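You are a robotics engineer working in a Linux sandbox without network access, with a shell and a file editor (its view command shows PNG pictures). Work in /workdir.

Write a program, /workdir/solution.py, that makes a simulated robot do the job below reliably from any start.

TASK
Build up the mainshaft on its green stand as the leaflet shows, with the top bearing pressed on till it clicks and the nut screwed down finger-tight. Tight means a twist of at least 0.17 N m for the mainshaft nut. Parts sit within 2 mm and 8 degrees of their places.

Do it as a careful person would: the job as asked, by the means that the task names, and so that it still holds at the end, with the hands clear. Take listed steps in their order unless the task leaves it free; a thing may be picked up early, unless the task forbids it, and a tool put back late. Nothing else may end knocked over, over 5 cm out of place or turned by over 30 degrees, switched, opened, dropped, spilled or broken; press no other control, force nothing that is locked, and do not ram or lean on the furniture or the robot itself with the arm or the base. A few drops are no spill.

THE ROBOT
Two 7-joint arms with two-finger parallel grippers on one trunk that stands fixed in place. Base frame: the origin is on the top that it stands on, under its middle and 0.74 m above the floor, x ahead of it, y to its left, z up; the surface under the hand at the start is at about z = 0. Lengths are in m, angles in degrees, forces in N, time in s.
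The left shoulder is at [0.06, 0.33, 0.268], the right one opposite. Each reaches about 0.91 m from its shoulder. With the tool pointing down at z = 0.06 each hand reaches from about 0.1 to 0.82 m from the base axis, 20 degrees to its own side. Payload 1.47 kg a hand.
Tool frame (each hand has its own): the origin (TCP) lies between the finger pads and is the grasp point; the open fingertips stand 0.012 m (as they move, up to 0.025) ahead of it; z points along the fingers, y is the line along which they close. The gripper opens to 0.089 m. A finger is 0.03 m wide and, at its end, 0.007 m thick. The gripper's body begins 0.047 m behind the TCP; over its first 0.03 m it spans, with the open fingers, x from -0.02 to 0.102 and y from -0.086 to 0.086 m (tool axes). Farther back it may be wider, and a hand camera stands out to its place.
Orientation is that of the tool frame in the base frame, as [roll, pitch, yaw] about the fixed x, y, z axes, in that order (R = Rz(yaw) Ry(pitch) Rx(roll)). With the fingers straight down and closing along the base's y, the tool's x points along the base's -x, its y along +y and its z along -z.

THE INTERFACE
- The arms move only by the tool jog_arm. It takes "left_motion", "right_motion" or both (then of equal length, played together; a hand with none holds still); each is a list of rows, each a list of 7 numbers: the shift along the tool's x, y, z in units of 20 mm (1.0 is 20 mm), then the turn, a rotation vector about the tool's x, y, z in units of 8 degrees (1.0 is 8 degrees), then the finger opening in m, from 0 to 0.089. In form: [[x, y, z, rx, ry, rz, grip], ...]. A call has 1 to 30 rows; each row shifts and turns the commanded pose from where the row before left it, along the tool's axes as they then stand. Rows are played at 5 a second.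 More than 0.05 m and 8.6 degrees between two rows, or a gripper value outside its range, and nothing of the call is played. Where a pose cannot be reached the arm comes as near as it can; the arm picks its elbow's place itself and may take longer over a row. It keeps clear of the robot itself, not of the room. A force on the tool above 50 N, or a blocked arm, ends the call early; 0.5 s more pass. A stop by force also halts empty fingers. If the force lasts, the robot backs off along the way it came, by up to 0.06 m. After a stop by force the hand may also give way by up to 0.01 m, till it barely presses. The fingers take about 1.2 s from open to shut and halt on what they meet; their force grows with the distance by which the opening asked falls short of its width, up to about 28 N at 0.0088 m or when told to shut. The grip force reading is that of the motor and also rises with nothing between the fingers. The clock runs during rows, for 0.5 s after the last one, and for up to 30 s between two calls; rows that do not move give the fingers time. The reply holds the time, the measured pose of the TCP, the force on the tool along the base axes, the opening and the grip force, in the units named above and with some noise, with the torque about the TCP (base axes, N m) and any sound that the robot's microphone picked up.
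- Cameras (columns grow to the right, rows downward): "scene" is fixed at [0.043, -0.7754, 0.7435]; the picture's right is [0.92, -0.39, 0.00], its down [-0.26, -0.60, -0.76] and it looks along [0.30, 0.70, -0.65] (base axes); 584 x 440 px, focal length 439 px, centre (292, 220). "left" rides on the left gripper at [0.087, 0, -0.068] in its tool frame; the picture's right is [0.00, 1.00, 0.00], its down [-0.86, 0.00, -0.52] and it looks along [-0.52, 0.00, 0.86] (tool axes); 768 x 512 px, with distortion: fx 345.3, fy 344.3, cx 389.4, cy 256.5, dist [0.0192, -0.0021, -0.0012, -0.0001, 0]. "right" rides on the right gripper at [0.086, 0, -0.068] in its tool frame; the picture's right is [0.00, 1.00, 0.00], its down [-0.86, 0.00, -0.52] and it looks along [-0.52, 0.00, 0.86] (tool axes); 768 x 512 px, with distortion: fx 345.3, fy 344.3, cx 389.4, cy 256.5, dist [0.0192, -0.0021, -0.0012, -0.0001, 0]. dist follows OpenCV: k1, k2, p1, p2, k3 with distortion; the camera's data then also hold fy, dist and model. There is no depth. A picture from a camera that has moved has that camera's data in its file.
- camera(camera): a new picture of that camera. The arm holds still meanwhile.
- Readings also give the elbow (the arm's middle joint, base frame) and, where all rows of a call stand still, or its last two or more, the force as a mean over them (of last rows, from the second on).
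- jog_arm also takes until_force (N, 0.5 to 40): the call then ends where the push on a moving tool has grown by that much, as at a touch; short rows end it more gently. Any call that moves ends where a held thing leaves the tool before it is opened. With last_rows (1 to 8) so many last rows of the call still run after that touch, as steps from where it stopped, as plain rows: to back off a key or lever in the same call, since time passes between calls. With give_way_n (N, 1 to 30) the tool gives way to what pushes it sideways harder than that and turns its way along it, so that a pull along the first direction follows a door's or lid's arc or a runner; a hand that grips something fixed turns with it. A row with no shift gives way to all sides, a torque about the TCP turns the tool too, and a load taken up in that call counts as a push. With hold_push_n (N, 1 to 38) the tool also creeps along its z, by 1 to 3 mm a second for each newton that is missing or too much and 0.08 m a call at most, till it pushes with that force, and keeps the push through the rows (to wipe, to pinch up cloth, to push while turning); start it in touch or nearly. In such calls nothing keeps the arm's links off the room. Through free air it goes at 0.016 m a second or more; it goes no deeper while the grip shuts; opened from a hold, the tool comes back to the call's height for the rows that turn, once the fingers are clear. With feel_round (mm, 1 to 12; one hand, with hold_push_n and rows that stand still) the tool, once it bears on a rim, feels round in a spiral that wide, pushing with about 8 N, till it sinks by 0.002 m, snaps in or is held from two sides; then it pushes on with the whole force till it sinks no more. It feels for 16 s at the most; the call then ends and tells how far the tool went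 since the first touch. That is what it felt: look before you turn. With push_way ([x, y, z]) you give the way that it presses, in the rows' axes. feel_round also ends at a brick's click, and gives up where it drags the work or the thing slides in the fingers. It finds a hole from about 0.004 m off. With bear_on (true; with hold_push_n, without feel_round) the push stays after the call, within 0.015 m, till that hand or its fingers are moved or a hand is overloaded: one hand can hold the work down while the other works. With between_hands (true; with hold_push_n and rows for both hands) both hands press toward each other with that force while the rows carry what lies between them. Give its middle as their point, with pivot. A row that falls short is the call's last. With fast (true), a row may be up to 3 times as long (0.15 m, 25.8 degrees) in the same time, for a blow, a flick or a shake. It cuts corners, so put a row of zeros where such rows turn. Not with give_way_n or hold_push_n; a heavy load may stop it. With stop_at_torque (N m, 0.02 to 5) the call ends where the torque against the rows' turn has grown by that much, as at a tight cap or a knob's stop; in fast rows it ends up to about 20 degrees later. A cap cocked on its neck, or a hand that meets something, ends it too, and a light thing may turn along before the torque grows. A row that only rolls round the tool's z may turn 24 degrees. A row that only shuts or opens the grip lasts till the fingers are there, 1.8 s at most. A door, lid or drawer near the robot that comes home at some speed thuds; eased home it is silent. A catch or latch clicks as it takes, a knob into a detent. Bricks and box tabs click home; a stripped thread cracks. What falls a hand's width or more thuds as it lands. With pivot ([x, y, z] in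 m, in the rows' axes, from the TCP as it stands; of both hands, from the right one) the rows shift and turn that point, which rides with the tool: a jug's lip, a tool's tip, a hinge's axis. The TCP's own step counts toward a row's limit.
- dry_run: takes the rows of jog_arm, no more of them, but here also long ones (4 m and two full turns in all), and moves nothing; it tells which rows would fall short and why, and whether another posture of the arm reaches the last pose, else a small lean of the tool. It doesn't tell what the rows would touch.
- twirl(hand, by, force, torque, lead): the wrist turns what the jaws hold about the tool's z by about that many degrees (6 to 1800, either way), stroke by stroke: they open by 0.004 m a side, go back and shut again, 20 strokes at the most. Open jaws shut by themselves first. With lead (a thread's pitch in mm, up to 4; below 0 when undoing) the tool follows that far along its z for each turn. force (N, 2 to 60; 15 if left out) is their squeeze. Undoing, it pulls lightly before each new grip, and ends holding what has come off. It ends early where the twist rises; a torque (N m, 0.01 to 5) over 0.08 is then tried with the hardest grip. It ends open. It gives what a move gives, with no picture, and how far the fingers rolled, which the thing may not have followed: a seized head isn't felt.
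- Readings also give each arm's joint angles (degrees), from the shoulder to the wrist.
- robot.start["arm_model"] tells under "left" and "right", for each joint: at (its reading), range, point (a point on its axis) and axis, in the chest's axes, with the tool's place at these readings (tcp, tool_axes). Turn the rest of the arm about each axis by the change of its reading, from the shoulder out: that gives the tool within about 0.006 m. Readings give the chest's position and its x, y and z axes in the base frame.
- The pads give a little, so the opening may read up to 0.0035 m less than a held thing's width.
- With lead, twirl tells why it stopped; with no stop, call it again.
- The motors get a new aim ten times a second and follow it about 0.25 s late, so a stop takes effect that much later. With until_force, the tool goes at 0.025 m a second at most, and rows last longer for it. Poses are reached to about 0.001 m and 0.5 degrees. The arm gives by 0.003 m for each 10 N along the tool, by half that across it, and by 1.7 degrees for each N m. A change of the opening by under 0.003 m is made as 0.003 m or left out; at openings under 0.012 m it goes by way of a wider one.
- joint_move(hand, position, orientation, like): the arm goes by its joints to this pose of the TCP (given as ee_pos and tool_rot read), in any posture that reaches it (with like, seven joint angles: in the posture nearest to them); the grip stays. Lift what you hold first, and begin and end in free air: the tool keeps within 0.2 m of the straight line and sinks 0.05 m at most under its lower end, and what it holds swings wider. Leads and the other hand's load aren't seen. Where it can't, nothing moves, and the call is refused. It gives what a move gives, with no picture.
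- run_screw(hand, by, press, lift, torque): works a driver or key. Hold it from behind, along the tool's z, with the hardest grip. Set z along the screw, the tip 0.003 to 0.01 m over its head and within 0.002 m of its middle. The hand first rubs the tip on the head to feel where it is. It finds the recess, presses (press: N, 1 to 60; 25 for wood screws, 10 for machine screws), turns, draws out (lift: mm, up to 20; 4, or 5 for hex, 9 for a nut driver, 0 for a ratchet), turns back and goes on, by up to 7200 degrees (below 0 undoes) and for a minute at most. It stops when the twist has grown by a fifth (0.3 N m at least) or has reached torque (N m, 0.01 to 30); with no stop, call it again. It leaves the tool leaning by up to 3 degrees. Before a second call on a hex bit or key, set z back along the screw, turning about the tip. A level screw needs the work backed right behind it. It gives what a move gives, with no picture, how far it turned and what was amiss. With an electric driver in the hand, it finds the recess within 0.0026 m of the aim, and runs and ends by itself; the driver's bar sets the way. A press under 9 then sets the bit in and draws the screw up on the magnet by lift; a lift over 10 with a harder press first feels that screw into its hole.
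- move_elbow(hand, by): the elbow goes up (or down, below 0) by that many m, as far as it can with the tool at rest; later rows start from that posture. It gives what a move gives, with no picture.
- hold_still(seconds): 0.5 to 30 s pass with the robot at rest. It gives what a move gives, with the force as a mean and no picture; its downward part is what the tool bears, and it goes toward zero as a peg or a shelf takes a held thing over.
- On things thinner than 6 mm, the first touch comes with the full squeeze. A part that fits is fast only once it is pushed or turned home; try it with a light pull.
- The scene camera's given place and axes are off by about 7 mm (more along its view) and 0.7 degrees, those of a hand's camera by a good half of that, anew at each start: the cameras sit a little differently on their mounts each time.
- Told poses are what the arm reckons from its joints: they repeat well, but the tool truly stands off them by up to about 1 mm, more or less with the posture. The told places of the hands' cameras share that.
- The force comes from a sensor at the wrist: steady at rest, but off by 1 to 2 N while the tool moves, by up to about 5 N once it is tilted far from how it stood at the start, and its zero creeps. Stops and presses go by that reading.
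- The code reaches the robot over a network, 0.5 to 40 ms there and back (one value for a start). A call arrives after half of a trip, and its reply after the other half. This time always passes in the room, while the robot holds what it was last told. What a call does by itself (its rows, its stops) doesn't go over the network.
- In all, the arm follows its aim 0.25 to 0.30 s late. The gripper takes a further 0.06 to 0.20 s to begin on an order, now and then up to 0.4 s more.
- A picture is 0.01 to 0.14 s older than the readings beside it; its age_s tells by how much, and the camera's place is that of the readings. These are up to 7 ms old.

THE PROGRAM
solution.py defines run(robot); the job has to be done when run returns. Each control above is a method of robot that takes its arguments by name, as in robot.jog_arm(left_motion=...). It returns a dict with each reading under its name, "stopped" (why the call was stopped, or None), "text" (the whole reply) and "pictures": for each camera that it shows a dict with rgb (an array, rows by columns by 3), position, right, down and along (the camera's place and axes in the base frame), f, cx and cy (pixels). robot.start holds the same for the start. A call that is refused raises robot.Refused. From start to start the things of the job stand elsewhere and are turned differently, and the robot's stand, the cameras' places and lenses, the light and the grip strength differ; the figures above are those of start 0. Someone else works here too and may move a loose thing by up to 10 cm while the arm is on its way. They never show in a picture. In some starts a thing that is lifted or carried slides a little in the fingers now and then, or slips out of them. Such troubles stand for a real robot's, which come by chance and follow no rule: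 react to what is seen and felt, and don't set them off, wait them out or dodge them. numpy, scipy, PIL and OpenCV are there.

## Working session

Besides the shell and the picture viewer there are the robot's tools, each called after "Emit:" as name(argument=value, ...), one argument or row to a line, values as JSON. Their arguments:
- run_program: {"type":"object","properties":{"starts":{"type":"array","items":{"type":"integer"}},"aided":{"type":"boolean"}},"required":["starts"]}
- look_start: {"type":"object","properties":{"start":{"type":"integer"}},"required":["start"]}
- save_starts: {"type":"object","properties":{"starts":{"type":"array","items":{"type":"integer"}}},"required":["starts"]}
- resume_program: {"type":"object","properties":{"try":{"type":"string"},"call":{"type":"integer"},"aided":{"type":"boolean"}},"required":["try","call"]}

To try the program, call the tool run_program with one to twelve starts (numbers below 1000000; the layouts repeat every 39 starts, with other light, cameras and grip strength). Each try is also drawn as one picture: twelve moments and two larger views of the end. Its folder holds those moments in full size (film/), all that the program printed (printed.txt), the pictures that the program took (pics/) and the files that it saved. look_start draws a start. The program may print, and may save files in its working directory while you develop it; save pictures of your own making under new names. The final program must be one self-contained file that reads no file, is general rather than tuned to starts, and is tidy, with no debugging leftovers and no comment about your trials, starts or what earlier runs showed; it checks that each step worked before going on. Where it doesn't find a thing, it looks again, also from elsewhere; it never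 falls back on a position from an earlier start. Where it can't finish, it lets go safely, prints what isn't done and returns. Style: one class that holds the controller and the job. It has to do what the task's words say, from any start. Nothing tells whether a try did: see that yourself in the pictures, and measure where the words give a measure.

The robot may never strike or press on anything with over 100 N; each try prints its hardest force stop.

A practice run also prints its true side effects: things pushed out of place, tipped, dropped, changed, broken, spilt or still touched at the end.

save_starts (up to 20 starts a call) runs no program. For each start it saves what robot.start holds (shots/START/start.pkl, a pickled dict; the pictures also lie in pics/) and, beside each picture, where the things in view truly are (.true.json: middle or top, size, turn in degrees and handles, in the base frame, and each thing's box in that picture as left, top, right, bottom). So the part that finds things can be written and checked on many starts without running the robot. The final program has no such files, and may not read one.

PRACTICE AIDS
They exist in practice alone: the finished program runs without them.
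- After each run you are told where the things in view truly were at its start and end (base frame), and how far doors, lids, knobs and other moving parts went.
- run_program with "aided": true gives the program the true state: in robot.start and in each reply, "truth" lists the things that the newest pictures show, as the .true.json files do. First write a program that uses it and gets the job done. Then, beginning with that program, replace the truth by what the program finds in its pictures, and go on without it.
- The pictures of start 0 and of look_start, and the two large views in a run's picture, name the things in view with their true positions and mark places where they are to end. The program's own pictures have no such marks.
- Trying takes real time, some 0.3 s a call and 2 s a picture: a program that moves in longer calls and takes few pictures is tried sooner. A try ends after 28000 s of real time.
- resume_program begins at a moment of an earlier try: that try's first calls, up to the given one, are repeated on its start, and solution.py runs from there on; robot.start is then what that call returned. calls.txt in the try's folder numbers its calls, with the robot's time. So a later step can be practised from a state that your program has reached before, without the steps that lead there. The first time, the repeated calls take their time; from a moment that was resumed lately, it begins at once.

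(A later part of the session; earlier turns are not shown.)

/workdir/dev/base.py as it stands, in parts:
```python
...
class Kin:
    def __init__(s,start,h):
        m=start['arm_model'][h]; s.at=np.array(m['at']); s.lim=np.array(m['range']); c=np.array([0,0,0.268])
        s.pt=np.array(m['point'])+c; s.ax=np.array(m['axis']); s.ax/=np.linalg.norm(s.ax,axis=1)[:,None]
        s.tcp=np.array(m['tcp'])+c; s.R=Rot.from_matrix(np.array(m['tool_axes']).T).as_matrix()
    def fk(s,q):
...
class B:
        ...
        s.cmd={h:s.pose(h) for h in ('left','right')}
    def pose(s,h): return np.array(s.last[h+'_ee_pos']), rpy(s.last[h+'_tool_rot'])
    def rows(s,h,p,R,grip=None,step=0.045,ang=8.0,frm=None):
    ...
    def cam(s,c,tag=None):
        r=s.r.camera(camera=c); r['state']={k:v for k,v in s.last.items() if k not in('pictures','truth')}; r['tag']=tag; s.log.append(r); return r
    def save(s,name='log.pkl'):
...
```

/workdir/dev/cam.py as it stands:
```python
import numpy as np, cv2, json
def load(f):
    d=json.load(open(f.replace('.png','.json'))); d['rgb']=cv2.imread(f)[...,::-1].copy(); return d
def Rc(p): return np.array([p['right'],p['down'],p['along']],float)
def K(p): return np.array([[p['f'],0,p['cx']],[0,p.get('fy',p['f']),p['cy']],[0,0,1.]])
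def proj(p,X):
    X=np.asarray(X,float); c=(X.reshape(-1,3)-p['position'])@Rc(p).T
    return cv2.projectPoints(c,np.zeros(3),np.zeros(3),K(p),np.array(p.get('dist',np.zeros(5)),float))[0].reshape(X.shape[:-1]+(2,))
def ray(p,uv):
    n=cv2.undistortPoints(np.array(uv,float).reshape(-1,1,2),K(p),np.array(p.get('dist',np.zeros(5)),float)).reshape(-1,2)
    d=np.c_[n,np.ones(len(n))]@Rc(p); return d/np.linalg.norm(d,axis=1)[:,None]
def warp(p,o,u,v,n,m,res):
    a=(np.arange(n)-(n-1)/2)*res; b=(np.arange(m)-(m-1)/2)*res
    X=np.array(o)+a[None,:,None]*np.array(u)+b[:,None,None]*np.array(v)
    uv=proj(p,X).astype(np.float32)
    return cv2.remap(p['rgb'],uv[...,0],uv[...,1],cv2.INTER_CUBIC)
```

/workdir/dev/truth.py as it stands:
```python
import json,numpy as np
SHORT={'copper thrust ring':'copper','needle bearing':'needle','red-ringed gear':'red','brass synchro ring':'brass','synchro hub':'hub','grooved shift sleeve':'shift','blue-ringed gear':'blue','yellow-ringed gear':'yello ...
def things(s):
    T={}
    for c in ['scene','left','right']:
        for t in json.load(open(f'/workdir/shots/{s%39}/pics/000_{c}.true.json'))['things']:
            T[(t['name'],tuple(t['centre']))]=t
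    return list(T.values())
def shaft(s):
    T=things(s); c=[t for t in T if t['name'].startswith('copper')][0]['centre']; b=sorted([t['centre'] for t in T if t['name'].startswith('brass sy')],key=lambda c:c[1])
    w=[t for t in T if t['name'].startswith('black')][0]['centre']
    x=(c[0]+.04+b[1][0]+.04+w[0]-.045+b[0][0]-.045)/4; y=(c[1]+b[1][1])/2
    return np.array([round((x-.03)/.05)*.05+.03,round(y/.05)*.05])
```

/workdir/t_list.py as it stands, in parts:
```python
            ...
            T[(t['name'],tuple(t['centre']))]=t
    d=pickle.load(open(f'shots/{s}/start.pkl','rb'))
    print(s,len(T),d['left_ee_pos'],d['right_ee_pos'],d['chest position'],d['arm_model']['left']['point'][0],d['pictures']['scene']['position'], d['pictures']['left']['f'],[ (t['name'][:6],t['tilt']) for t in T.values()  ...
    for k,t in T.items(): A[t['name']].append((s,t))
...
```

```bash
cd /workdir; cat > t.py <<'E'
import sys,pickle; sys.path.insert(0,'dev')
from cam import *
from truth import *
def P(s): return pickle.load(open(f'shots/{s}/start.pkl','rb'))['pictures']['scene']
def on(s,uv,z=0):
    p=P(s); d=ray(p,uv)[0]; return (p['position']+d*(z-p['position'][2])/d[2]).round(3)
print('table corner s9',on(9,(92,125)),shaft(9),' s0 wall foot',on(0,(552,328)),on(0,(60,222)))
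# pole: intersect rays with y=0
for s,uvs in ((9,[(150,158),(125,80),(100,0)]),(0,[(45,125),(0,62)]),(14,[(447,240),(480,120),(512,5)]),(34,[(130,130),(90,60),(55,0)])):
    p=P(s)
    for uv in uvs:
        d=ray(p,uv)[0]; print(s,(p['position']-d*p['position'][1]/d[1]).round(3))
ims=[]
for s in (21,33,2):
    ims.append(warp(P(s),[0.3,0,0],[0,-1,0],[-1,0,0],1000,550,0.002))
    for y in np.arange(-.9,1,.1): cv2.putText(ims[-1],'%.1f'%y,(int(500-y/.002)-8,545),0,.35,(255,255,0))
    for x in np.arange(-.2,.85,.1): cv2.putText(ims[-1],'%.1f'%x,(2,int(275-(x-.3)/.002)+3),0,.35,(255,255,0))
cv2.imwrite('m.png',np.vstack(ims[:2])[...,::-1])
E
python3 t.py
```

```text
table corner s9 [-0.09   0.735  0.   ] [ 0.23 -0.35]  s0 wall foot [ 0.736 -0.493  0.   ] [-0.171  0.251  0.   ]
9 [-0.004  0.     0.131]
9 [-0.03   0.     0.326]
9 [-0.05   0.     0.492]
0 [-0.077  0.     0.384]
0 [-0.102  0.     0.494]
14 [-0.018  0.     0.11 ]
14 [-0.058  0.     0.362]
14 [-0.09   0.     0.567]
34 [-0.093  0.     0.215]
34 [-0.147  0.     0.386]
34 [-0.188  0.     0.511]
```

View /workdir/m.png

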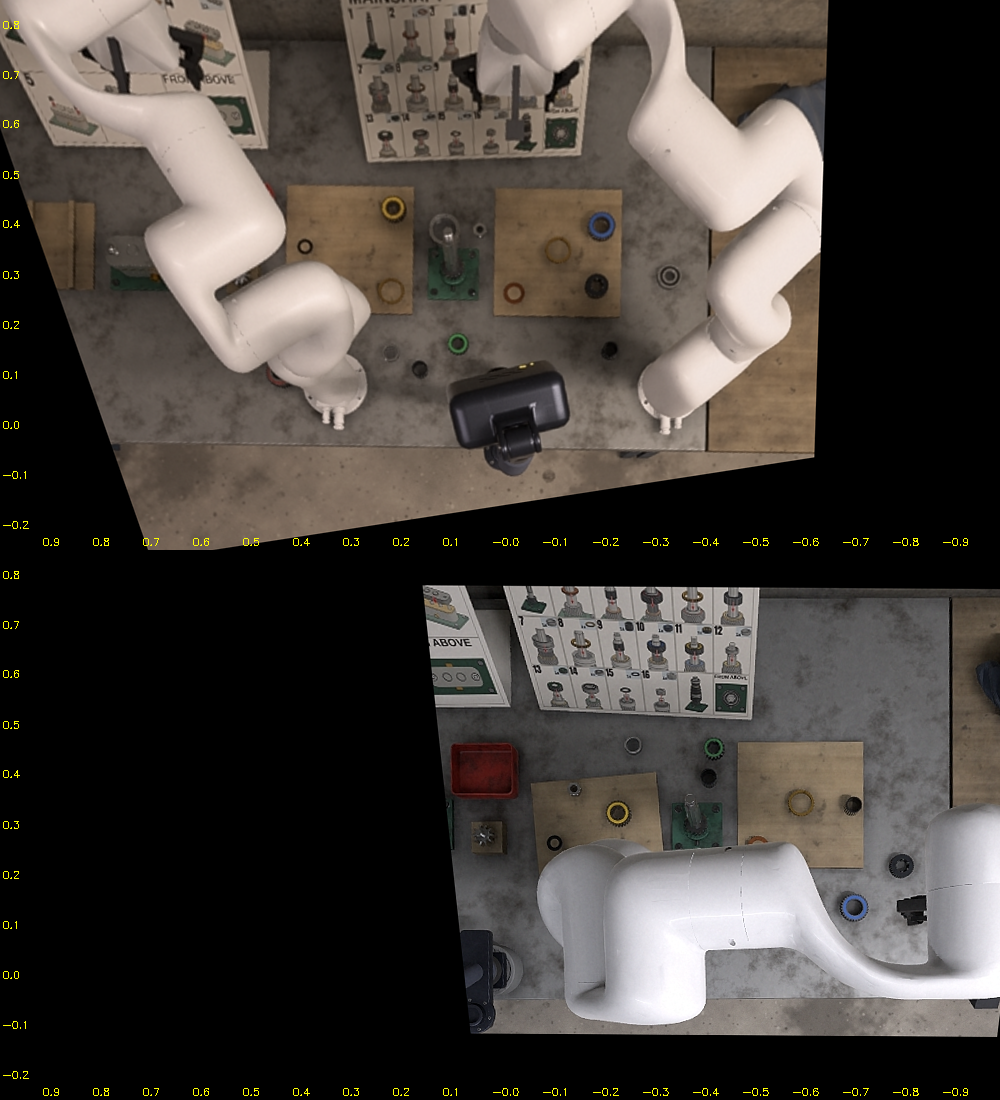

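```bash
mkdir -p /workdir/src; cd /workdir; cat > src/a_head.py <<'E'
"""Builds up the gearbox mainshaft on its stand with a two-armed robot."""
import heapq
from types import SimpleNamespace as Record

import cv2
import numpy as np
from scipy import ndimage
from scipy.optimize import least_squares
from scipy.spatial.transform import Rotation

HANDS = ("left", "right")
UP = np.array([0.0, 0.0, 1.0])
WIDE = 0.089

# The leaflet's steps, each with the height at which the part's underside comes to rest.
STEPS = (("copper", 0.054), ("needle", 0.058), ("red", 0.058), ("brass", 0.078), ("hub", 0.084),
         ("shift", 0.084), ("brass", 0.102), ("needle", 0.102), ("blue", 0.102), ("yellow", 0.128),
         ("spacer", 0.145), ("green", 0.157), ("bearing", 0.172), ("washer", 0.186), ("nut", 0.189))

# Width, height, and how far above its underside the fingertips take hold of a part.
KINDS = {
    "copper": Record(name="copper thrust ring", width=0.042, height=0.004, hold=-0.001),
    "needle": Record(name="needle bearing", width=0.031, height=0.026, hold=0.013),
    "red": Record(name="red-ringed gear", width=0.057, height=0.026, hold=0.008),
    "brass": Record(name="brass synchro ring", width=0.050, height=0.006, hold=-0.001),
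    "hub": Record(name="synchro hub", width=0.045, height=0.018, hold=0.007),
    "shift": Record(name="shift sleeve", width=0.060, height=0.024, hold=0.013),
    "blue": Record(name="blue-ringed gear", width=0.052, height=0.025, hold=0.014),
    "yellow": Record(name="yellow-ringed gear", width=0.047, height=0.017, hold=0.006),
    "spacer": Record(name="distance sleeve", width=0.034, height=0.012, hold=0.003),
    "green": Record(name="green-ringed gear", width=0.040, height=0.015, hold=0.004),
    "bearing": Record(name="mainshaft bearing", width=0.047, height=0.014, hold=0.003),
    "washer": Record(name="lock washer", width=0.031, height=0.003, hold=-0.001),
    "nut": Record(name="mainshaft nut", width=0.024, height=0.013, hold=0.003),
}
SPLINED = ("hub", "yellow", "green")
SHAFT_TOP = 0.208
BOARD = 0.009
PALM = 0.047

# Balls that fill an arm: joint, axis and distance along it, axis and distance aside, radius.
NEAR_BALLS = ((1, 2, 0.0, 1, 0.0, 0.05), (1, 2, 0.0, 1, 0.045, 0.05), (1, 2, 0.0, 1, 0.085, 0.05),
              (1, 2, 0.07, 1, 0.08, 0.048), (1, 2, 0.115, 1, 0.04, 0.048), (1, 2, 0.15, 1, 0.0, 0.047),
              (1, 2, 0.2, 1, 0.0, 0.046), (1, 2, 0.25, 1, 0.0, 0.046))
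ELBOW_BALLS = ((3, 4, 0.0, 3, 0.0, 0.048), (3, 4, 0.0, 3, -0.045, 0.046), (3, 4, 0.0, 3, -0.085, 0.046),
               (4, 4, -0.3, 3, -0.07, 0.044), (4, 4, -0.26, 3, -0.03, 0.043), (4, 4, -0.22, 3, 0.0, 0.042))
FAR_BALLS = ((4, 4, -0.17, 5, 0.0, 0.04), (4, 4, -0.12, 5, -0.035, 0.032), (4, 4, -0.08, 5, -0.06, 0.03),
             (4, 4, -0.04, 5, -0.06, 0.032), (4, 4, 0.0, 5, -0.055, 0.04), (4, 4, 0.0, 5, 0.0, 0.043))
# Balls that fill the wrist, the gripper's body and its camera: place in the tool frame, radius.
BODY_BALLS = ((0, 0, -0.27, 0.041), (0, 0, -0.235, 0.041), (0, 0, -0.2, 0.041), (0, 0, -0.165, 0.041),
              (0, 0, -0.13, 0.039), (0, 0.02, -0.1, 0.032), (0, -0.02, -0.1, 0.032),
              (0, 0, -0.07, 0.023), (0, 0.03, -0.07, 0.023), (0, -0.03, -0.07, 0.023),
              (0.085, 0, -0.068, 0.021), (0.058, 0, -0.098, 0.014))
# Balls that fill a finger: x, y from its pad outward, z from its tip, radius.
FINGER_BALLS = ((0, 0.024, -0.06, 0.02), (0, 0.012, -0.04, 0.017),
                (-0.009, 0.005, -0.02, 0.006), (0.009, 0.005, -0.02, 0.006),
                (-0.0115, 0.0035, -0.0035, 0.0035), (0, 0.0035, -0.0035, 0.0035),
                (0.0115, 0.0035, -0.0035, 0.0035))


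class Trouble(Exception):
    """A step did not work."""


class MainshaftBuilder:
    """The controller of both arms and the job that it does."""

    def __init__(self, robot):
        self.robot = robot
        self.state = robot.start
        self.arms = {hand: self.read_arm(hand) for hand in HANDS}
        self.random = np.random.default_rng(0)
        self.sounds = ""
        self.stand = None
        self.stack_top = 0.0
        self.parts = []
        self.boards = []
        self.clutter = np.zeros((0, 4))

E
cat > src/b_motion.py <<'E'
    # ------------------------------------------------------------------ geometry

    @staticmethod
    def unit(vector):
        return vector / np.maximum(np.linalg.norm(vector, axis=-1, keepdims=True), 1e-12)

    @staticmethod
    def turn(axis, degrees):
        return Rotation.from_rotvec(np.radians(degrees) * np.asarray(axis, float)).as_matrix()

    @staticmethod
    def angle(a, b):
        """Degrees between two unit vectors."""
        return float(np.degrees(np.arccos(np.clip(a @ b, -1, 1))))

    @classmethod
    def swing(cls, a, b):
        """The smallest rotation that takes the unit vector a to b."""
        about = np.cross(a, b)
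        if np.linalg.norm(about) < 1e-9:
            about = np.cross(a, (0.8, 0.6, 0.0))
        return cls.turn(cls.unit(about), cls.angle(a, b))

    @classmethod
    def down(cls, yaw, pitch=0.0):
        """Tool axes with the fingers down; the camera looks toward yaw, and pitch lowers it."""
        return cls.turn(UP, yaw) @ cls.turn((0, 1, 0), -pitch) @ np.diag([-1.0, 1.0, -1.0])

    @staticmethod
    def tip_reach(opening):
        """How far the fingertips stand ahead of the TCP at this opening."""
        return float(np.sqrt(0.055 ** 2 - (opening / 2 - 0.009) ** 2)) - 0.030

    # ---------------------------------------------------------------- kinematics

    def read_arm(self, hand):
        model = self.state["arm_model"][hand]
        chest = np.array(self.state["chest position"])
        return Record(at=np.array(model["at"]), range=np.array(model["range"]),
                      point=np.array(model["point"]) + chest, axis=self.unit(np.array(model["axis"])),
                      tcp=np.array(model["tcp"]) + chest,
                      axes=Rotation.from_matrix(np.array(model["tool_axes"]).T).as_matrix(),
                      side=1 if hand == "right" else -1, aim=self.pose(hand), opening=WIDE,
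                      held=None, mount=None, shaft=None, over_shaft=None)

    def pose(self, hand):
        return (np.array(self.state[hand + "_ee_pos"]),
                Rotation.from_euler("xyz", self.state[hand + "_tool_rot"], degrees=True).as_matrix())

    def joints(self, hand):
        return np.array(self.state[hand + "_joint angles"])

    def chain(self, hand, q):
        """Joint points, joint axes, TCP and tool axes for each posture in q."""
        arm, q = self.arms[hand], np.atleast_2d(q)
        rot, shift = np.broadcast_to(np.eye(3), (len(q), 3, 3)), np.zeros((len(q), 3))
        points, axes = np.empty((2, len(q), 7, 3))
        for i in range(7):
            points[:, i], axes[:, i] = rot @ arm.point[i] + shift, rot @ arm.axis[i]
            rot = rot @ Rotation.from_rotvec(np.outer(np.radians(q[:, i] - arm.at[i]), arm.axis[i])).as_matrix()
            shift = points[:, i] - rot @ arm.point[i]
        return points, axes, rot @ arm.tcp + shift, rot @ arm.axes

    def solve(self, hand, place, axes, seeds, keep_elbow=False, rounds=30):
        """Postures near the seeds that reach the poses, and which of them are valid."""
        q = np.array(np.atleast_2d(seeds), float)
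        for _ in range(rounds):
            points, about, tcp, rot = self.chain(hand, q)
            twist = Rotation.from_matrix(axes @ rot.transpose(0, 2, 1)).as_rotvec()
            error = np.hstack([place - tcp, 0.3 * twist])
            jac = np.concatenate([np.cross(about, tcp[:, None] - points), 0.3 * about], axis=2)
            if keep_elbow:
                jac[:, 2] = 0
            gram = jac.transpose(0, 2, 1) @ jac + 1e-4 * np.eye(6)
            step = np.degrees(jac @ np.linalg.solve(gram, error[..., None]))[..., 0]
            q += step / np.maximum(1, np.abs(step).max(axis=1, keepdims=True) / 30)
        if keep_elbow:
            q[:, ::2] = (q[:, ::2] + 180) % 360 - 180
        limits = self.arms[hand].range
        inside = ((q > limits[:, 0] + 3) & (q < limits[:, 1] - 3)).all(axis=1)
        return q, inside & (np.linalg.norm(error, axis=1) < 3e-4)

    def postures(self, hand, places, axes, swivels=(0,), wrists=(0,)):
        """Postures that reach the given poses, with the index of the pose that each reaches."""
        arm = self.arms[hand]
        places, axes = np.atleast_2d(places), np.reshape(axes, (-1, 3, 3))
        way = places - 0.2 * axes[:, :, 2] - arm.point[0]
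        bearing = arm.side * np.degrees(np.arctan2(way[:, 1], way[:, 0]))
        seeds = np.array([[b - swivel, -10, swivel, 130, wrist, 50 if abs(wrist) < 120 else -30, 0]
                          for b in bearing for swivel in swivels for wrist in wrists])
        index = np.repeat(np.arange(len(places)), len(swivels) * len(wrists))
        q, valid = self.solve(hand, places[index], axes[index], seeds, keep_elbow=True)
        return q[valid], index[valid]

    # ----------------------------------------------------------------- clearance

    def hand_balls(self, hand, places, axes, opening, with_load=True):
        """Middles and radii of the balls that fill the hand at each of these poses."""
        reach = self.tip_reach(opening)
        balls = list(BODY_BALLS) + [(x, side * (y + opening / 2), z + reach, radius)
                                    for x, y, z, radius in FINGER_BALLS for side in (-1, 1)]
        load = self.arms[hand].held
        if load is not None and with_load:
            kind = KINDS[load.kind]
            balls.append((*load.centre, np.hypot(kind.width, kind.height) / 2))
        balls = np.array(balls)
        return places[:, None] + balls[:, :3] @ axes.transpose(0, 2, 1), balls[:, 3]

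    def link_balls(self, hand, points, about, table):
        joint, first, along, second, aside, radius = np.array(table).T
        offset = along[:, None] * about[:, first.astype(int)] + aside[:, None] * about[:, second.astype(int)]
        return points[:, joint.astype(int)] + self.arms[hand].side * offset, radius

    @staticmethod
    def post_distance(points, posts):
        """Distance of points from the nearest upright cylinder (x, y, radius, top)."""
        if not len(posts):
            return np.full(points.shape[:-1], 1.0)
        aside = np.hypot(points[..., :1] - posts[:, 0], points[..., 1:2] - posts[:, 1]) - posts[:, 2]
        above = points[..., 2:] - posts[:, 3]
        outside = np.hypot(np.maximum(aside, 0), np.maximum(above, 0))
        return (outside + np.minimum(np.maximum(aside, above), 0)).min(axis=-1)

    def fixed_posts(self):
        """The robot's own columns, and the stand with all that is on it, as upright cylinders."""
        posts = [(0, 0, 0.05, 0.06), (0.03, 0, 0.038, 0.105), (-0.025, 0, 0.038, 0.105), (-0.08, 0, 0.038, 0.105)]
        for arm in self.arms.values():
            x, y = arm.point[0, :2]
            posts += [(x, y, 0.047, 0.27), (x, y, 0.063, 0.011), (x - 0.065, y, 0.028, 0.05)]
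        if self.stand is not None:
            x, y = self.stand
            posts += [(x, y, 0.0125, SHAFT_TOP), (x, y, 0.027, 0.032), (x, y, 0.022, 0.054),
                      (x, y, 0.03, self.stack_top), (x - 0.03, y, 0.007, 0.027)]
            posts += [(x + a, y + b, 0.008, 0.017) for a in (-0.037, 0.037) for b in (-0.037, 0.037)]
        return np.array(posts)

    def part_posts(self, without=None):
        posts = []
        for part in self.parts:
            if part is not without:
                kind, lean = KINDS[part.kind], np.hypot(*part.axis[:2])
                top = part.centre[2] + (kind.height * abs(part.axis[2]) + kind.width * lean) / 2
                posts.append((*part.centre[:2], (kind.width + kind.height * lean * 0.6) / 2, top))
        return np.array(posts).reshape(-1, 4)

    def room_distance(self, points):
        """Distance of points from the fixed things: columns, mast, stand, leaflets and wall."""
        foot, mast = np.array([-0.005, 0, 0.1]), self.unit(np.array([-0.2, 0, 0.9]))
        offset = points - foot
        from_mast = np.linalg.norm(offset - np.maximum(offset @ mast, 0)[..., None] * mast, axis=-1) - 0.025
        front = 0.24 + (self.stand[0] if self.stand is not None else 0.23)
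        from_leaflet = np.maximum(0.8 * (front - points[..., 0]) + 0.6 * points[..., 2], points[..., 2] - 0.275)
        from_wall = front + 0.23 - points[..., 0]
        return np.min([self.post_distance(points, self.fixed_posts()), from_mast, from_leaflet, from_wall], axis=0)

    def clearance(self, hand, q, opening=None, floor=None):
        """The least gap between the arm in each posture and the robot, the room and a floor."""
        points, about, tcp, axes = self.chain(hand, q)
        opening = self.arms[hand].opening if opening is None else opening
        near, near_r = self.link_balls(hand, points, about, NEAR_BALLS)
        elbow, elbow_r = self.link_balls(hand, points, about, ELBOW_BALLS)
        far, far_r = self.link_balls(hand, points, about, FAR_BALLS)
        grip, grip_r = self.hand_balls(hand, tcp, axes, opening, with_load=floor is not None)
        outer, outer_r = np.concatenate([far, grip], axis=1), np.r_[far_r, grip_r]
        moving, moving_r = np.concatenate([near[:, 5:], elbow, outer], axis=1), np.r_[near_r[5:], elbow_r, outer_r]
        other = HANDS[hand == "left"]
        points, about, tcp, axes = self.chain(other, self.joints(other))
        links, links_r = self.link_balls(other, points, about, NEAR_BALLS + ELBOW_BALLS + FAR_BALLS)
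        fist, fist_r = self.hand_balls(other, tcp, axes, WIDE)

        def gap(a, a_radius, b, b_radius):
            square = (a * a).sum(-1)[:, :, None] + (b * b).sum(-1)[:, None] - 2 * a @ b.transpose(0, 2, 1)
            return (np.sqrt(np.maximum(square, 0)) - a_radius[:, None] - b_radius).min(axis=(1, 2))

        gaps = [gap(outer, outer_r, near, near_r),
                gap(grip[:, 5:], grip_r[5:], far[:, :3], far_r[:3]),
                gap(moving, moving_r, np.concatenate([links, fist], axis=1), np.r_[links_r, fist_r]),
                (self.room_distance(moving) - moving_r).min(axis=1),
                (elbow[..., 2] - elbow_r).min(axis=1) - 0.25, (far[..., 2] - far_r).min(axis=1) - 0.08]
        if floor is not None:
            gaps.append((grip[..., 2] - grip_r).min(axis=1) - floor)
            gaps.append((self.post_distance(grip, self.clutter) - grip_r).min(axis=1))
        return np.min(gaps, axis=0)

    # -------------------------------------------------------------------- motion

    def note(self, reply):
        self.state = reply
        self.sounds += "".join(line for line in reply["text"].splitlines() if line.startswith("heard"))
        return reply

    def rows(self, hand, place, axes, opening, stride):
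        """Rows that lead straight from the commanded pose to this one."""
        start, rot = self.arms[hand].aim
        twist = Rotation.from_matrix(rot.T @ axes).as_rotvec()
        count = max(1, int(np.ceil(max(np.linalg.norm(place - start) / stride,
                                       np.degrees(np.linalg.norm(twist)) / 8))))
        rows = []
        for _ in range(count):
            rows.append([*map(float, rot.T @ (place - start) / count / 0.02),
                         *map(float, np.degrees(twist) / count / 8), float(opening)])
            rot = rot @ Rotation.from_rotvec(twist / count).as_matrix()
        return rows

    def move(self, hand, place=None, axes=None, opening=None, stride=0.04, **options):
        """Moves the tool along a straight line; tells whether it got there without a stop."""
        arm = self.arms[hand]
        place = arm.aim[0] if place is None else np.asarray(place, float)
        axes = arm.aim[1] if axes is None else axes
        arm.opening = arm.opening if opening is None else float(np.clip(opening, 0, WIDE))
        rows = self.rows(hand, place, axes, arm.opening, stride)
        for first in range(0, len(rows), 30):
            if self.note(self.robot.jog_arm(**{hand + "_motion": rows[first:first + 30]}, **options))["stopped"]:
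                arm.aim = self.pose(hand)
                return False
        arm.aim = (place, axes)
        return np.linalg.norm(self.pose(hand)[0] - place) < 0.004

    def move_exactly(self, hand, place, axes=None):
        """Moves there, then works off the sideways error that the joints' play leaves."""
        arm = self.arms[hand]
        if not self.move(hand, place, axes, stride=0.02):
            return False
        for _ in range(5):
            error = (place - self.pose(hand)[0]) * (1, 1, 0)
            if np.linalg.norm(error) < 0.00035:
                break
            arm.aim = (place - 0.7 * error, arm.aim[1])
            self.move(hand, place)
        return True

    def free_way(self, hand, a, b, margin):
        """Whether the joints can go straight from a to b, with the tool near its straight line."""
        share = np.linspace(0, 1, int(np.abs(b - a).max() / 3) + 3)[:, None]
        q = a + share * (b - a)
        tcp = self.chain(hand, q)[2]
        if (np.linalg.norm(tcp - tcp[0] - share * (tcp[-1] - tcp[0]), axis=1).max() > 0.15
                or tcp[:, 2].min() < min(tcp[0, 2], tcp[-1, 2]) - 0.025):
            return False
        gap = self.clearance(hand, q, floor=0.03)
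        from_ends = 0.1 * np.minimum(np.linalg.norm(tcp - tcp[0], axis=1), np.linalg.norm(tcp - tcp[-1], axis=1))
        return bool((gap >= np.minimum(margin, min(gap[0], gap[-1]) - 0.002 + from_ends)).all())

    def route(self, hand, goal, margin=0.03):
        """Postures that lead from the present one to the goal through free air, or None."""
        start, limits = self.joints(hand), self.arms[hand].range
        if self.free_way(hand, start, goal, margin):
            return [goal]
        for count, spread in ((150, 14), (500, 28)):
            share = self.random.choice(np.linspace(0, 1, 5), (count, 1))
            vias = start + share * (goal - start) + self.random.normal(0, spread, (count, 7))
            vias = np.clip(vias, limits[:, 0] + 5, limits[:, 1] - 5)
            vias = vias[self.clearance(hand, vias, floor=0.1) > margin + 0.01][:count // 4]
            nodes = np.vstack([start, goal, vias])
            cost = np.linalg.norm((nodes[:, None] - nodes) * (1, 1, 1, 1, 0.7, 0.7, 0.4), axis=2) + 15
            queue, reached = [(0.0, 0.0, (0,))], set()
            for _ in range(4 * count):
                if not queue:
                    break
                _, spent, path = heapq.heappop(queue)
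                last = path[-1]
                if last in reached or (last and not self.free_way(hand, nodes[path[-2]], nodes[last], margin)):
                    continue
                if last == 1:
                    return list(nodes[list(path[1:])])
                reached.add(last)
                for i in set(range(len(nodes))) - reached:
                    heapq.heappush(queue, (spent + cost[last, i] + (i != 1) * cost[i, 1],
                                           spent + cost[last, i], path + (i,)))
        return None

    def travel(self, hand, goal):
        """Takes the arm to a posture through free air; tells whether it got there."""
        for _ in range(3):
            way = self.route(hand, goal)
            if way is None:
                return False
            for q in way:
                _, _, (place,), (axes,) = self.chain(hand, q)
                try:
                    self.note(self.robot.joint_move(
                        hand=hand, position=place.tolist(), like=q.tolist(),
                        orientation=Rotation.from_matrix(axes).as_euler("xyz", degrees=True).tolist()))
                except self.robot.Refused:
                    if q is way[-1] and len(way) == 1:
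                        return False
                    break
                self.arms[hand].aim = self.pose(hand) if self.state["stopped"] else (place, axes)
                if self.state["stopped"] or np.abs(self.joints(hand) - q).max() > 20:
                    break
            else:
                return True
        return False

    def park(self, hand):
        """Folds an arm away on its own side."""
        rest = np.array([-100.0, -25, 0, 135, 0, 70, np.clip(self.joints(hand)[6], -150, 150)])
        return np.abs(self.joints(hand) - rest).max() < 10 or self.travel(hand, rest)

E
cat > src/d_grasp.py <<'E'
    # ------------------------------------------------------------ choosing grasps

    def ground_height(self, points):
        """Height of the bench, of a board or of the stand's plate under these points."""
        slabs = self.boards + ([Record(centre=self.stand, yaw=0.0, half=0.05)] if self.stand is not None else [])
        height = np.zeros(points.shape[:-1])
        for slab in slabs:
            local = (points[..., :2] - slab.centre) @ self.turn(UP, slab.yaw)[:2, :2]
            height[(np.abs(local) < slab.half + 0.004).all(axis=-1)] = BOARD + 0.001 * (slab.half < 0.1)
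        return height

    def grasp_poses(self, part, pitches):
        """Tool poses whose fingers close across the part, each with its pitch against the part's axis."""
        kind = KINDS[part.kind]
        lying = abs(part.axis[2]) < 0.5
        if lying:
            level = self.unit(part.axis * (1, 1, 0))
            bearing = np.degrees(np.arctan2(level[1], level[0]))
            yaws, upright, span = bearing + np.array([0, 180]), np.eye(3), kind.width
            point = part.centre - 0.008 * UP
        else:
            axis = part.axis * np.sign(part.axis[2])
            yaws, upright, span = np.arange(0, 360, 15), self.swing(UP, axis), kind.width
            if part.kind == "nut":
                flat = upright.T @ part.mark
                yaws = np.degrees(np.arctan2(flat[1], flat[0])) + 90 + np.arange(0, 360, 60)
            point = part.centre + (kind.hold - kind.height / 2) * axis
        poses = []
        for pitch in pitches:
            for yaw in yaws:
                axes = upright @ self.down(yaw, pitch)
                low_side = np.sign(pitch) * min(0.007, abs(pitch) * 0.0004)
                place = point - axes @ (low_side, 0, self.tip_reach(span))
                corners = place + np.array([(x, y, self.tip_reach(span)) for x in (-0.015, 0.015) for y in
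                                            np.array([-1, 1]) * (span / 2 + 0.012)]) @ axes.T
                lift = max(0.0, (self.ground_height(corners) + 0.0012 - corners[:, 2]).max())
                if lift < (0.012 if lying else 0.6 * (kind.height - kind.hold)) + 0.0003:
                    poses.append(Record(place=place + lift * UP, axes=axes, pitch=pitch, lift=lift))
        return poses

    def reach_plans(self, hand, poses, opening, part=None, swivels=(0,), wrists=(0,), back=0.08):
        """Ways for this hand to come straight in to one of these poses, the best first."""
        if not poses:
            return []
        places, axes = np.array([p.place for p in poses]), np.array([p.axes for p in poses])
        ways = self.unit(UP - axes[:, :, 2])
        near, soft = np.full((2, len(poses)), 1.0)
        for distance in (0, 0.015, 0.04):
            balls, radii = self.hand_balls(hand, places + distance * ways, axes, opening, with_load=False)
            gaps = np.minimum(self.room_distance(balls), self.post_distance(balls, self.part_posts(part))) - radii
            bulk = radii > 0.01
            gaps[:, bulk] = np.minimum(gaps[:, bulk], balls[:, bulk, 2] - radii[bulk] - BOARD)
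            near = np.minimum(near, gaps.min(axis=1))
            soft = np.minimum(soft, (self.post_distance(balls, self.clutter) - radii).min(axis=1))
        kept = np.flatnonzero(near > 0.002)
        if not len(kept):
            return []
        q, index = self.postures(hand, places[kept], axes[kept], swivels, wrists)
        index = kept[index]
        hover, gap = q, np.full(len(q), 1.0)
        for distance in np.linspace(-0.003, back, 4):
            if not len(q):
                return []
            hover, valid = self.solve(hand, places[index] + distance * ways[index], axes[index], hover, rounds=6)
            gap = np.minimum(gap, self.clearance(hand, hover, opening))
            valid &= gap > 0.003
            q, hover, gap, index = q[valid], hover[valid], gap[valid], index[valid]
        plans = []
        for posture, above, room, i in zip(q, hover, gap, index):
            cost = (3 * np.exp(-min(room, near[i]) / 0.008) + np.clip(0.01 - soft[i], 0, 0.03) * 60
                    + abs(poses[i].pitch) / 30 + poses[i].lift * 250
                    + (abs(posture[2]) + abs(posture[4]) / 2) / 200
                    + np.maximum(np.abs(posture[[3, 6]]) - (172, 150), 0).sum() / 30)
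            plans.append(Record(hand=hand, hover=above, way=ways[i], back=back, gap=min(room, near[i]), cost=cost,
                                opening=opening, **vars(poses[i])))
        return sorted(plans, key=lambda plan: plan.cost)

    def grasp_plans(self, part, hands=HANDS, pitches=(0, -12, 12, -25, 25, -40, -55), good=1.0):
        """Ways to take a part, the best first; awkward ones are only sought where plain ones fail."""
        plans = []
        for some, swivels, wrists in ((pitches[:1], (0,), (0,)), (pitches[:3], (0, -35, 35), (0,)),
                                      (pitches, (0, -30, 30, -60, 60), (0, -90, 90, 170))):
            poses = self.grasp_poses(part, some)
            for hand in hands:
                if np.linalg.norm((part.centre - self.arms[hand].point[0])[:2]) < 0.85:
                    plans += self.reach_plans(hand, poses, KINDS[part.kind].width + 0.018, part, swivels, wrists)
            plans.sort(key=lambda plan: plan.cost)
            if plans and plans[0].cost < good:
                break
        return plans

E
cat > dev/offline.py <<'E'
import sys,pickle,types,time; sys.path.insert(0,'/workdir/dev')
import numpy as np
from truth import *
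src=''.join(open(f'/workdir/src/{f}').read() for f in sorted(__import__('os').listdir('/workdir/src')) if f.endswith('.py'))
exec(compile(src,'src','exec'),globals())
class Fake:
    class Refused(Exception): pass
    def __init__(s,st): s.start=st
def truth_part(t):
    return Record(kind=SHORT[t['name']],centre=np.array(t['centre']),axis=UP.copy(),mark=np.array([np.cos(np.radians(t['yaw'])),np.sin(np.radians(t['yaw'])),0]),tilt=t['tilt'])
def builder(s):
    b=MainshaftBuilder(Fake(pickle.load(open(f'/workdir/shots/{s%39}/start.pkl','rb'))))
    return b
E
sed -i 's/return np.array(\[round((x-.03)/if s%39==33: return np.array([.28,-.4])\n    return np.array([round((x-.03)/' dev/truth.py
cat > t.py <<'E'
import sys; sys.path.insert(0,'dev')
from offline import *
for s in range(39):
    b=builder(s); b.stand=shaft(s)
    for h in HANDS: b.state[h+'_joint angles']=[-100,-25,0,135,0,70,0]
    b.parts=[truth_part(t) for t in things(s) if t['name'] in SHORT]
    o=[];t0=time.time()
    for p in b.parts:
        P=b.grasp_plans(p)
        if not P: o.append(p.kind+' NONE '+str(p.centre))
        elif P[0].cost>1 or P[0].pitch: o.append('%s %s c%.1f p%d g%d %s'%(p.kind,P[0].hand[0],P[0].cost,P[0].pitch,P[0].gap*1000,P[0].hover.round().astype(int).tolist()))
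    print(s,'%.0fs'%(time.time()-t0),'; '.join(o))
E
python3 t.py
```

```text
0 2s spacer r c0.8 p12 g17 [73, 65, 0, 34, 8, 90, 42]
1 1s needle l c2.4 p-40 g8 [25, 0, -1, 164, 37, -26, -15]; blue l c0.5 p12 g32 [79, 21, -1, 111, 10, 38, 145]; yellow r c0.5 p12 g29 [72, 40, -1, 79, 14, 59, 95]; spacer NONE [0.278 0.044 0.016]
2 1s shift l c0.5 p12 g40 [-16, -40, 0, 167, 0, 65, -1]
3 1s red r c2.0 p25 g7 [31, 8, -1, 126, 13, 69, 22]; blue l c0.8 p12 g17 [73, 41, -1, 78, 14, 60, 96]; yellow r c0.8 p12 g17 [79, -8, -2, 146, 14, 48, 53]
4 1s hub r c1.0 p12 g24 [-37, -48, -28, 171, -21, 68, 16]; blue l c0.9 p12 g15 [86, 19, -1, 116, 8, 35, 153]
5 1s red r c0.6 p-12 g26 [93, 10, -3, 129, 13, 31, -40]; needle r c0.5 p12 g28 [-28, -32, 0, 164, 0, 60, 2]; spacer r c0.5 p-12 g28 [77, 20, 0, 114, -1, 34, 3]
6 1s needle r c0.5 p12 g28 [86, 12, -2, 125, 9, 32, 152]
7 1s spacer r c0.8 p12 g19 [86, 18, -2, 118, 13, 35, 134]; bearing l c0.7 p12 g20 [93, 17, 2, 120, -14, 34, -134]
8 1s 
9 1s copper r c0.6 p12 g29 [-44, -39, 0, 167, -3, 63, -12]; brass l c0.5 p12 g33 [77, 19, -2, 114, 11, 37, 142]; nut l c4.4 p-55 g6 [66, 28, 3, 114, -70, 62, 135]
10 1s hub l c0.6 p12 g24 [89, 16, -2, 121, 13, 34, 136]; needle l c0.9 p12 g14 [74, 42, -1, 77, 14, 60, 96]; spacer r c0.8 p12 g19 [78, 26, -1, 107, 10, 37, 145]
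11 1s needle r c0.5 p12 g28 [85, 13, -2, 123, 9, 33, 151]; spacer r c0.6 p12 g25 [72, 55, 0, 53, 12, 76, 69]; bearing l c2.0 p12 g7 [47, 27, 45, 116, -31, 36, -159]
12 1s hub r c2.6 p25 g4 [41, 18, -1, 113, 17, 70, 31]; blue l c0.7 p12 g20 [72, 66, 0, 33, 12, 82, 85]; yellow r c0.6 p12 g23 [91, 16, 2, 121, -13, 34, -137]
13 1s needle r c0.5 p12 g28 [86, 12, -2, 125, 9, 32, 152]; needle r c2.4 p12 g11 [21, -30, -42, 162, 159, -55, -151]
14 1s yellow r c0.6 p12 g21 [72, 56, 0, 51, 12, 77, 69]
15 1s spacer r c0.8 p12 g19 [85, 15, -2, 123, 9, 31, 151]
16 1s blue l c0.5 p12 g32 [84, 14, -2, 123, 9, 33, 150]; nut r c0.7 p12 g18 [80, 17, -2, 119, 10, 33, 148]
17 1s 
18 1s hub r c0.4 p12 g33 [-14, -34, 0, 164, 0, 61, 0]
19 1s red r c0.7 p12 g22 [78, -12, -2, 151, 16, 45, 64]; blue l c0.5 p12 g31 [88, 15, -2, 121, 13, 35, 136]; bearing r c0.7 p12 g20 [-32, -30, 0, 164, -1, 57, -2]
20 1s needle r c0.5 p12 g28 [-24, -31, 0, 163, 1, 60, 5]; yellow r c0.6 p-12 g23 [82, 14, 1, 124, -4, 30, 11]; green l c0.5 p12 g30 [71, 63, 0, 38, 10, 86, 55]
21 1s needle l c0.5 p-12 g28 [82, 14, 1, 123, -3, 31, 11]; spacer r c0.8 p-12 g19 [83, 16, 1, 121, -4, 31, 12]
22 1s copper l c0.5 p12 g32 [70, 60, 0, 42, 10, 85, 54]; bearing r c0.5 p12 g29 [-29, -36, 0, 166, 0, 61, 1]
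23 1s blue r c0.5 p12 g32 [-40, -29, 0, 162, 1, 59, 5]
24 1s nut r c0.7 p12 g18 [85, 18, -2, 117, 17, 41, 104]
25 1s needle r c0.9 p12 g14 [79, -7, -1, 144, 14, 49, 53]
26 1s spacer r c1.6 p25 g12 [73, 46, -1, 72, 28, 67, 75]
27 1s needle r c0.5 p12 g28 [91, 10, -3, 127, 13, 33, 138]; blue r c0.5 p12 g32 [-29, -39, 0, 168, 0, 63, 1]; spacer l c1.8 p0 g8 [63, -13, 0, 151, 0, 42, -117]; bearing l c0.5 p-12 g29 [76, 24, 0, 108, 0, 36, 1]
28 1s needle r c2.4 p12 g8 [-36, -32, -41, 164, 160, -55, -147]
29 2s needle r c0.5 p12 g28 [89, 13, 2, 123, -12, 34, -139]; hub l c0.5 p-12 g29 [77, 22, 0, 110, -1, 35, 2]; green r c3.4 p-40 g5 [57, 25, 4, 113, -65, 40, 111]; nut r c2.5 p-12 g3 [74, 16, -2, 117, 15, 51, -117]
30 1s hub r c0.5 p12 g24 [-26, -27, 0, 162, 1, 57, 3]; blue l c0.9 p12 g14 [73, 47, 0, 66, 13, 68, 83]; bearing l c0.7 p-12 g20 [82, 18, 1, 119, -3, 31, 10]
31 1s spacer l c1.6 p0 g6 [70, 11, 0, 124, 0, 46, -110]
32 1s spacer r c0.5 p12 g27 [73, 38, -1, 83, 15, 57, 95]
33 2s 
34 0s hub r c1.0 p12 g24 [-73, -47, 28, 170, 20, 67, -20]
35 1s spacer l c1.1 p0 g14 [70, -39, -24, 169, 161, -48, -115]
36 1s blue l c0.6 p12 g24 [83, 19, -1, 115, 9, 35, 150]
37 1s blue r c0.6 p12 g32 [-59, -43, 0, 170, 0, 65, 1]
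38 1s needle r c1.7 p25 g18 [12, -60, -46, 169, -29, 90, 31]
```

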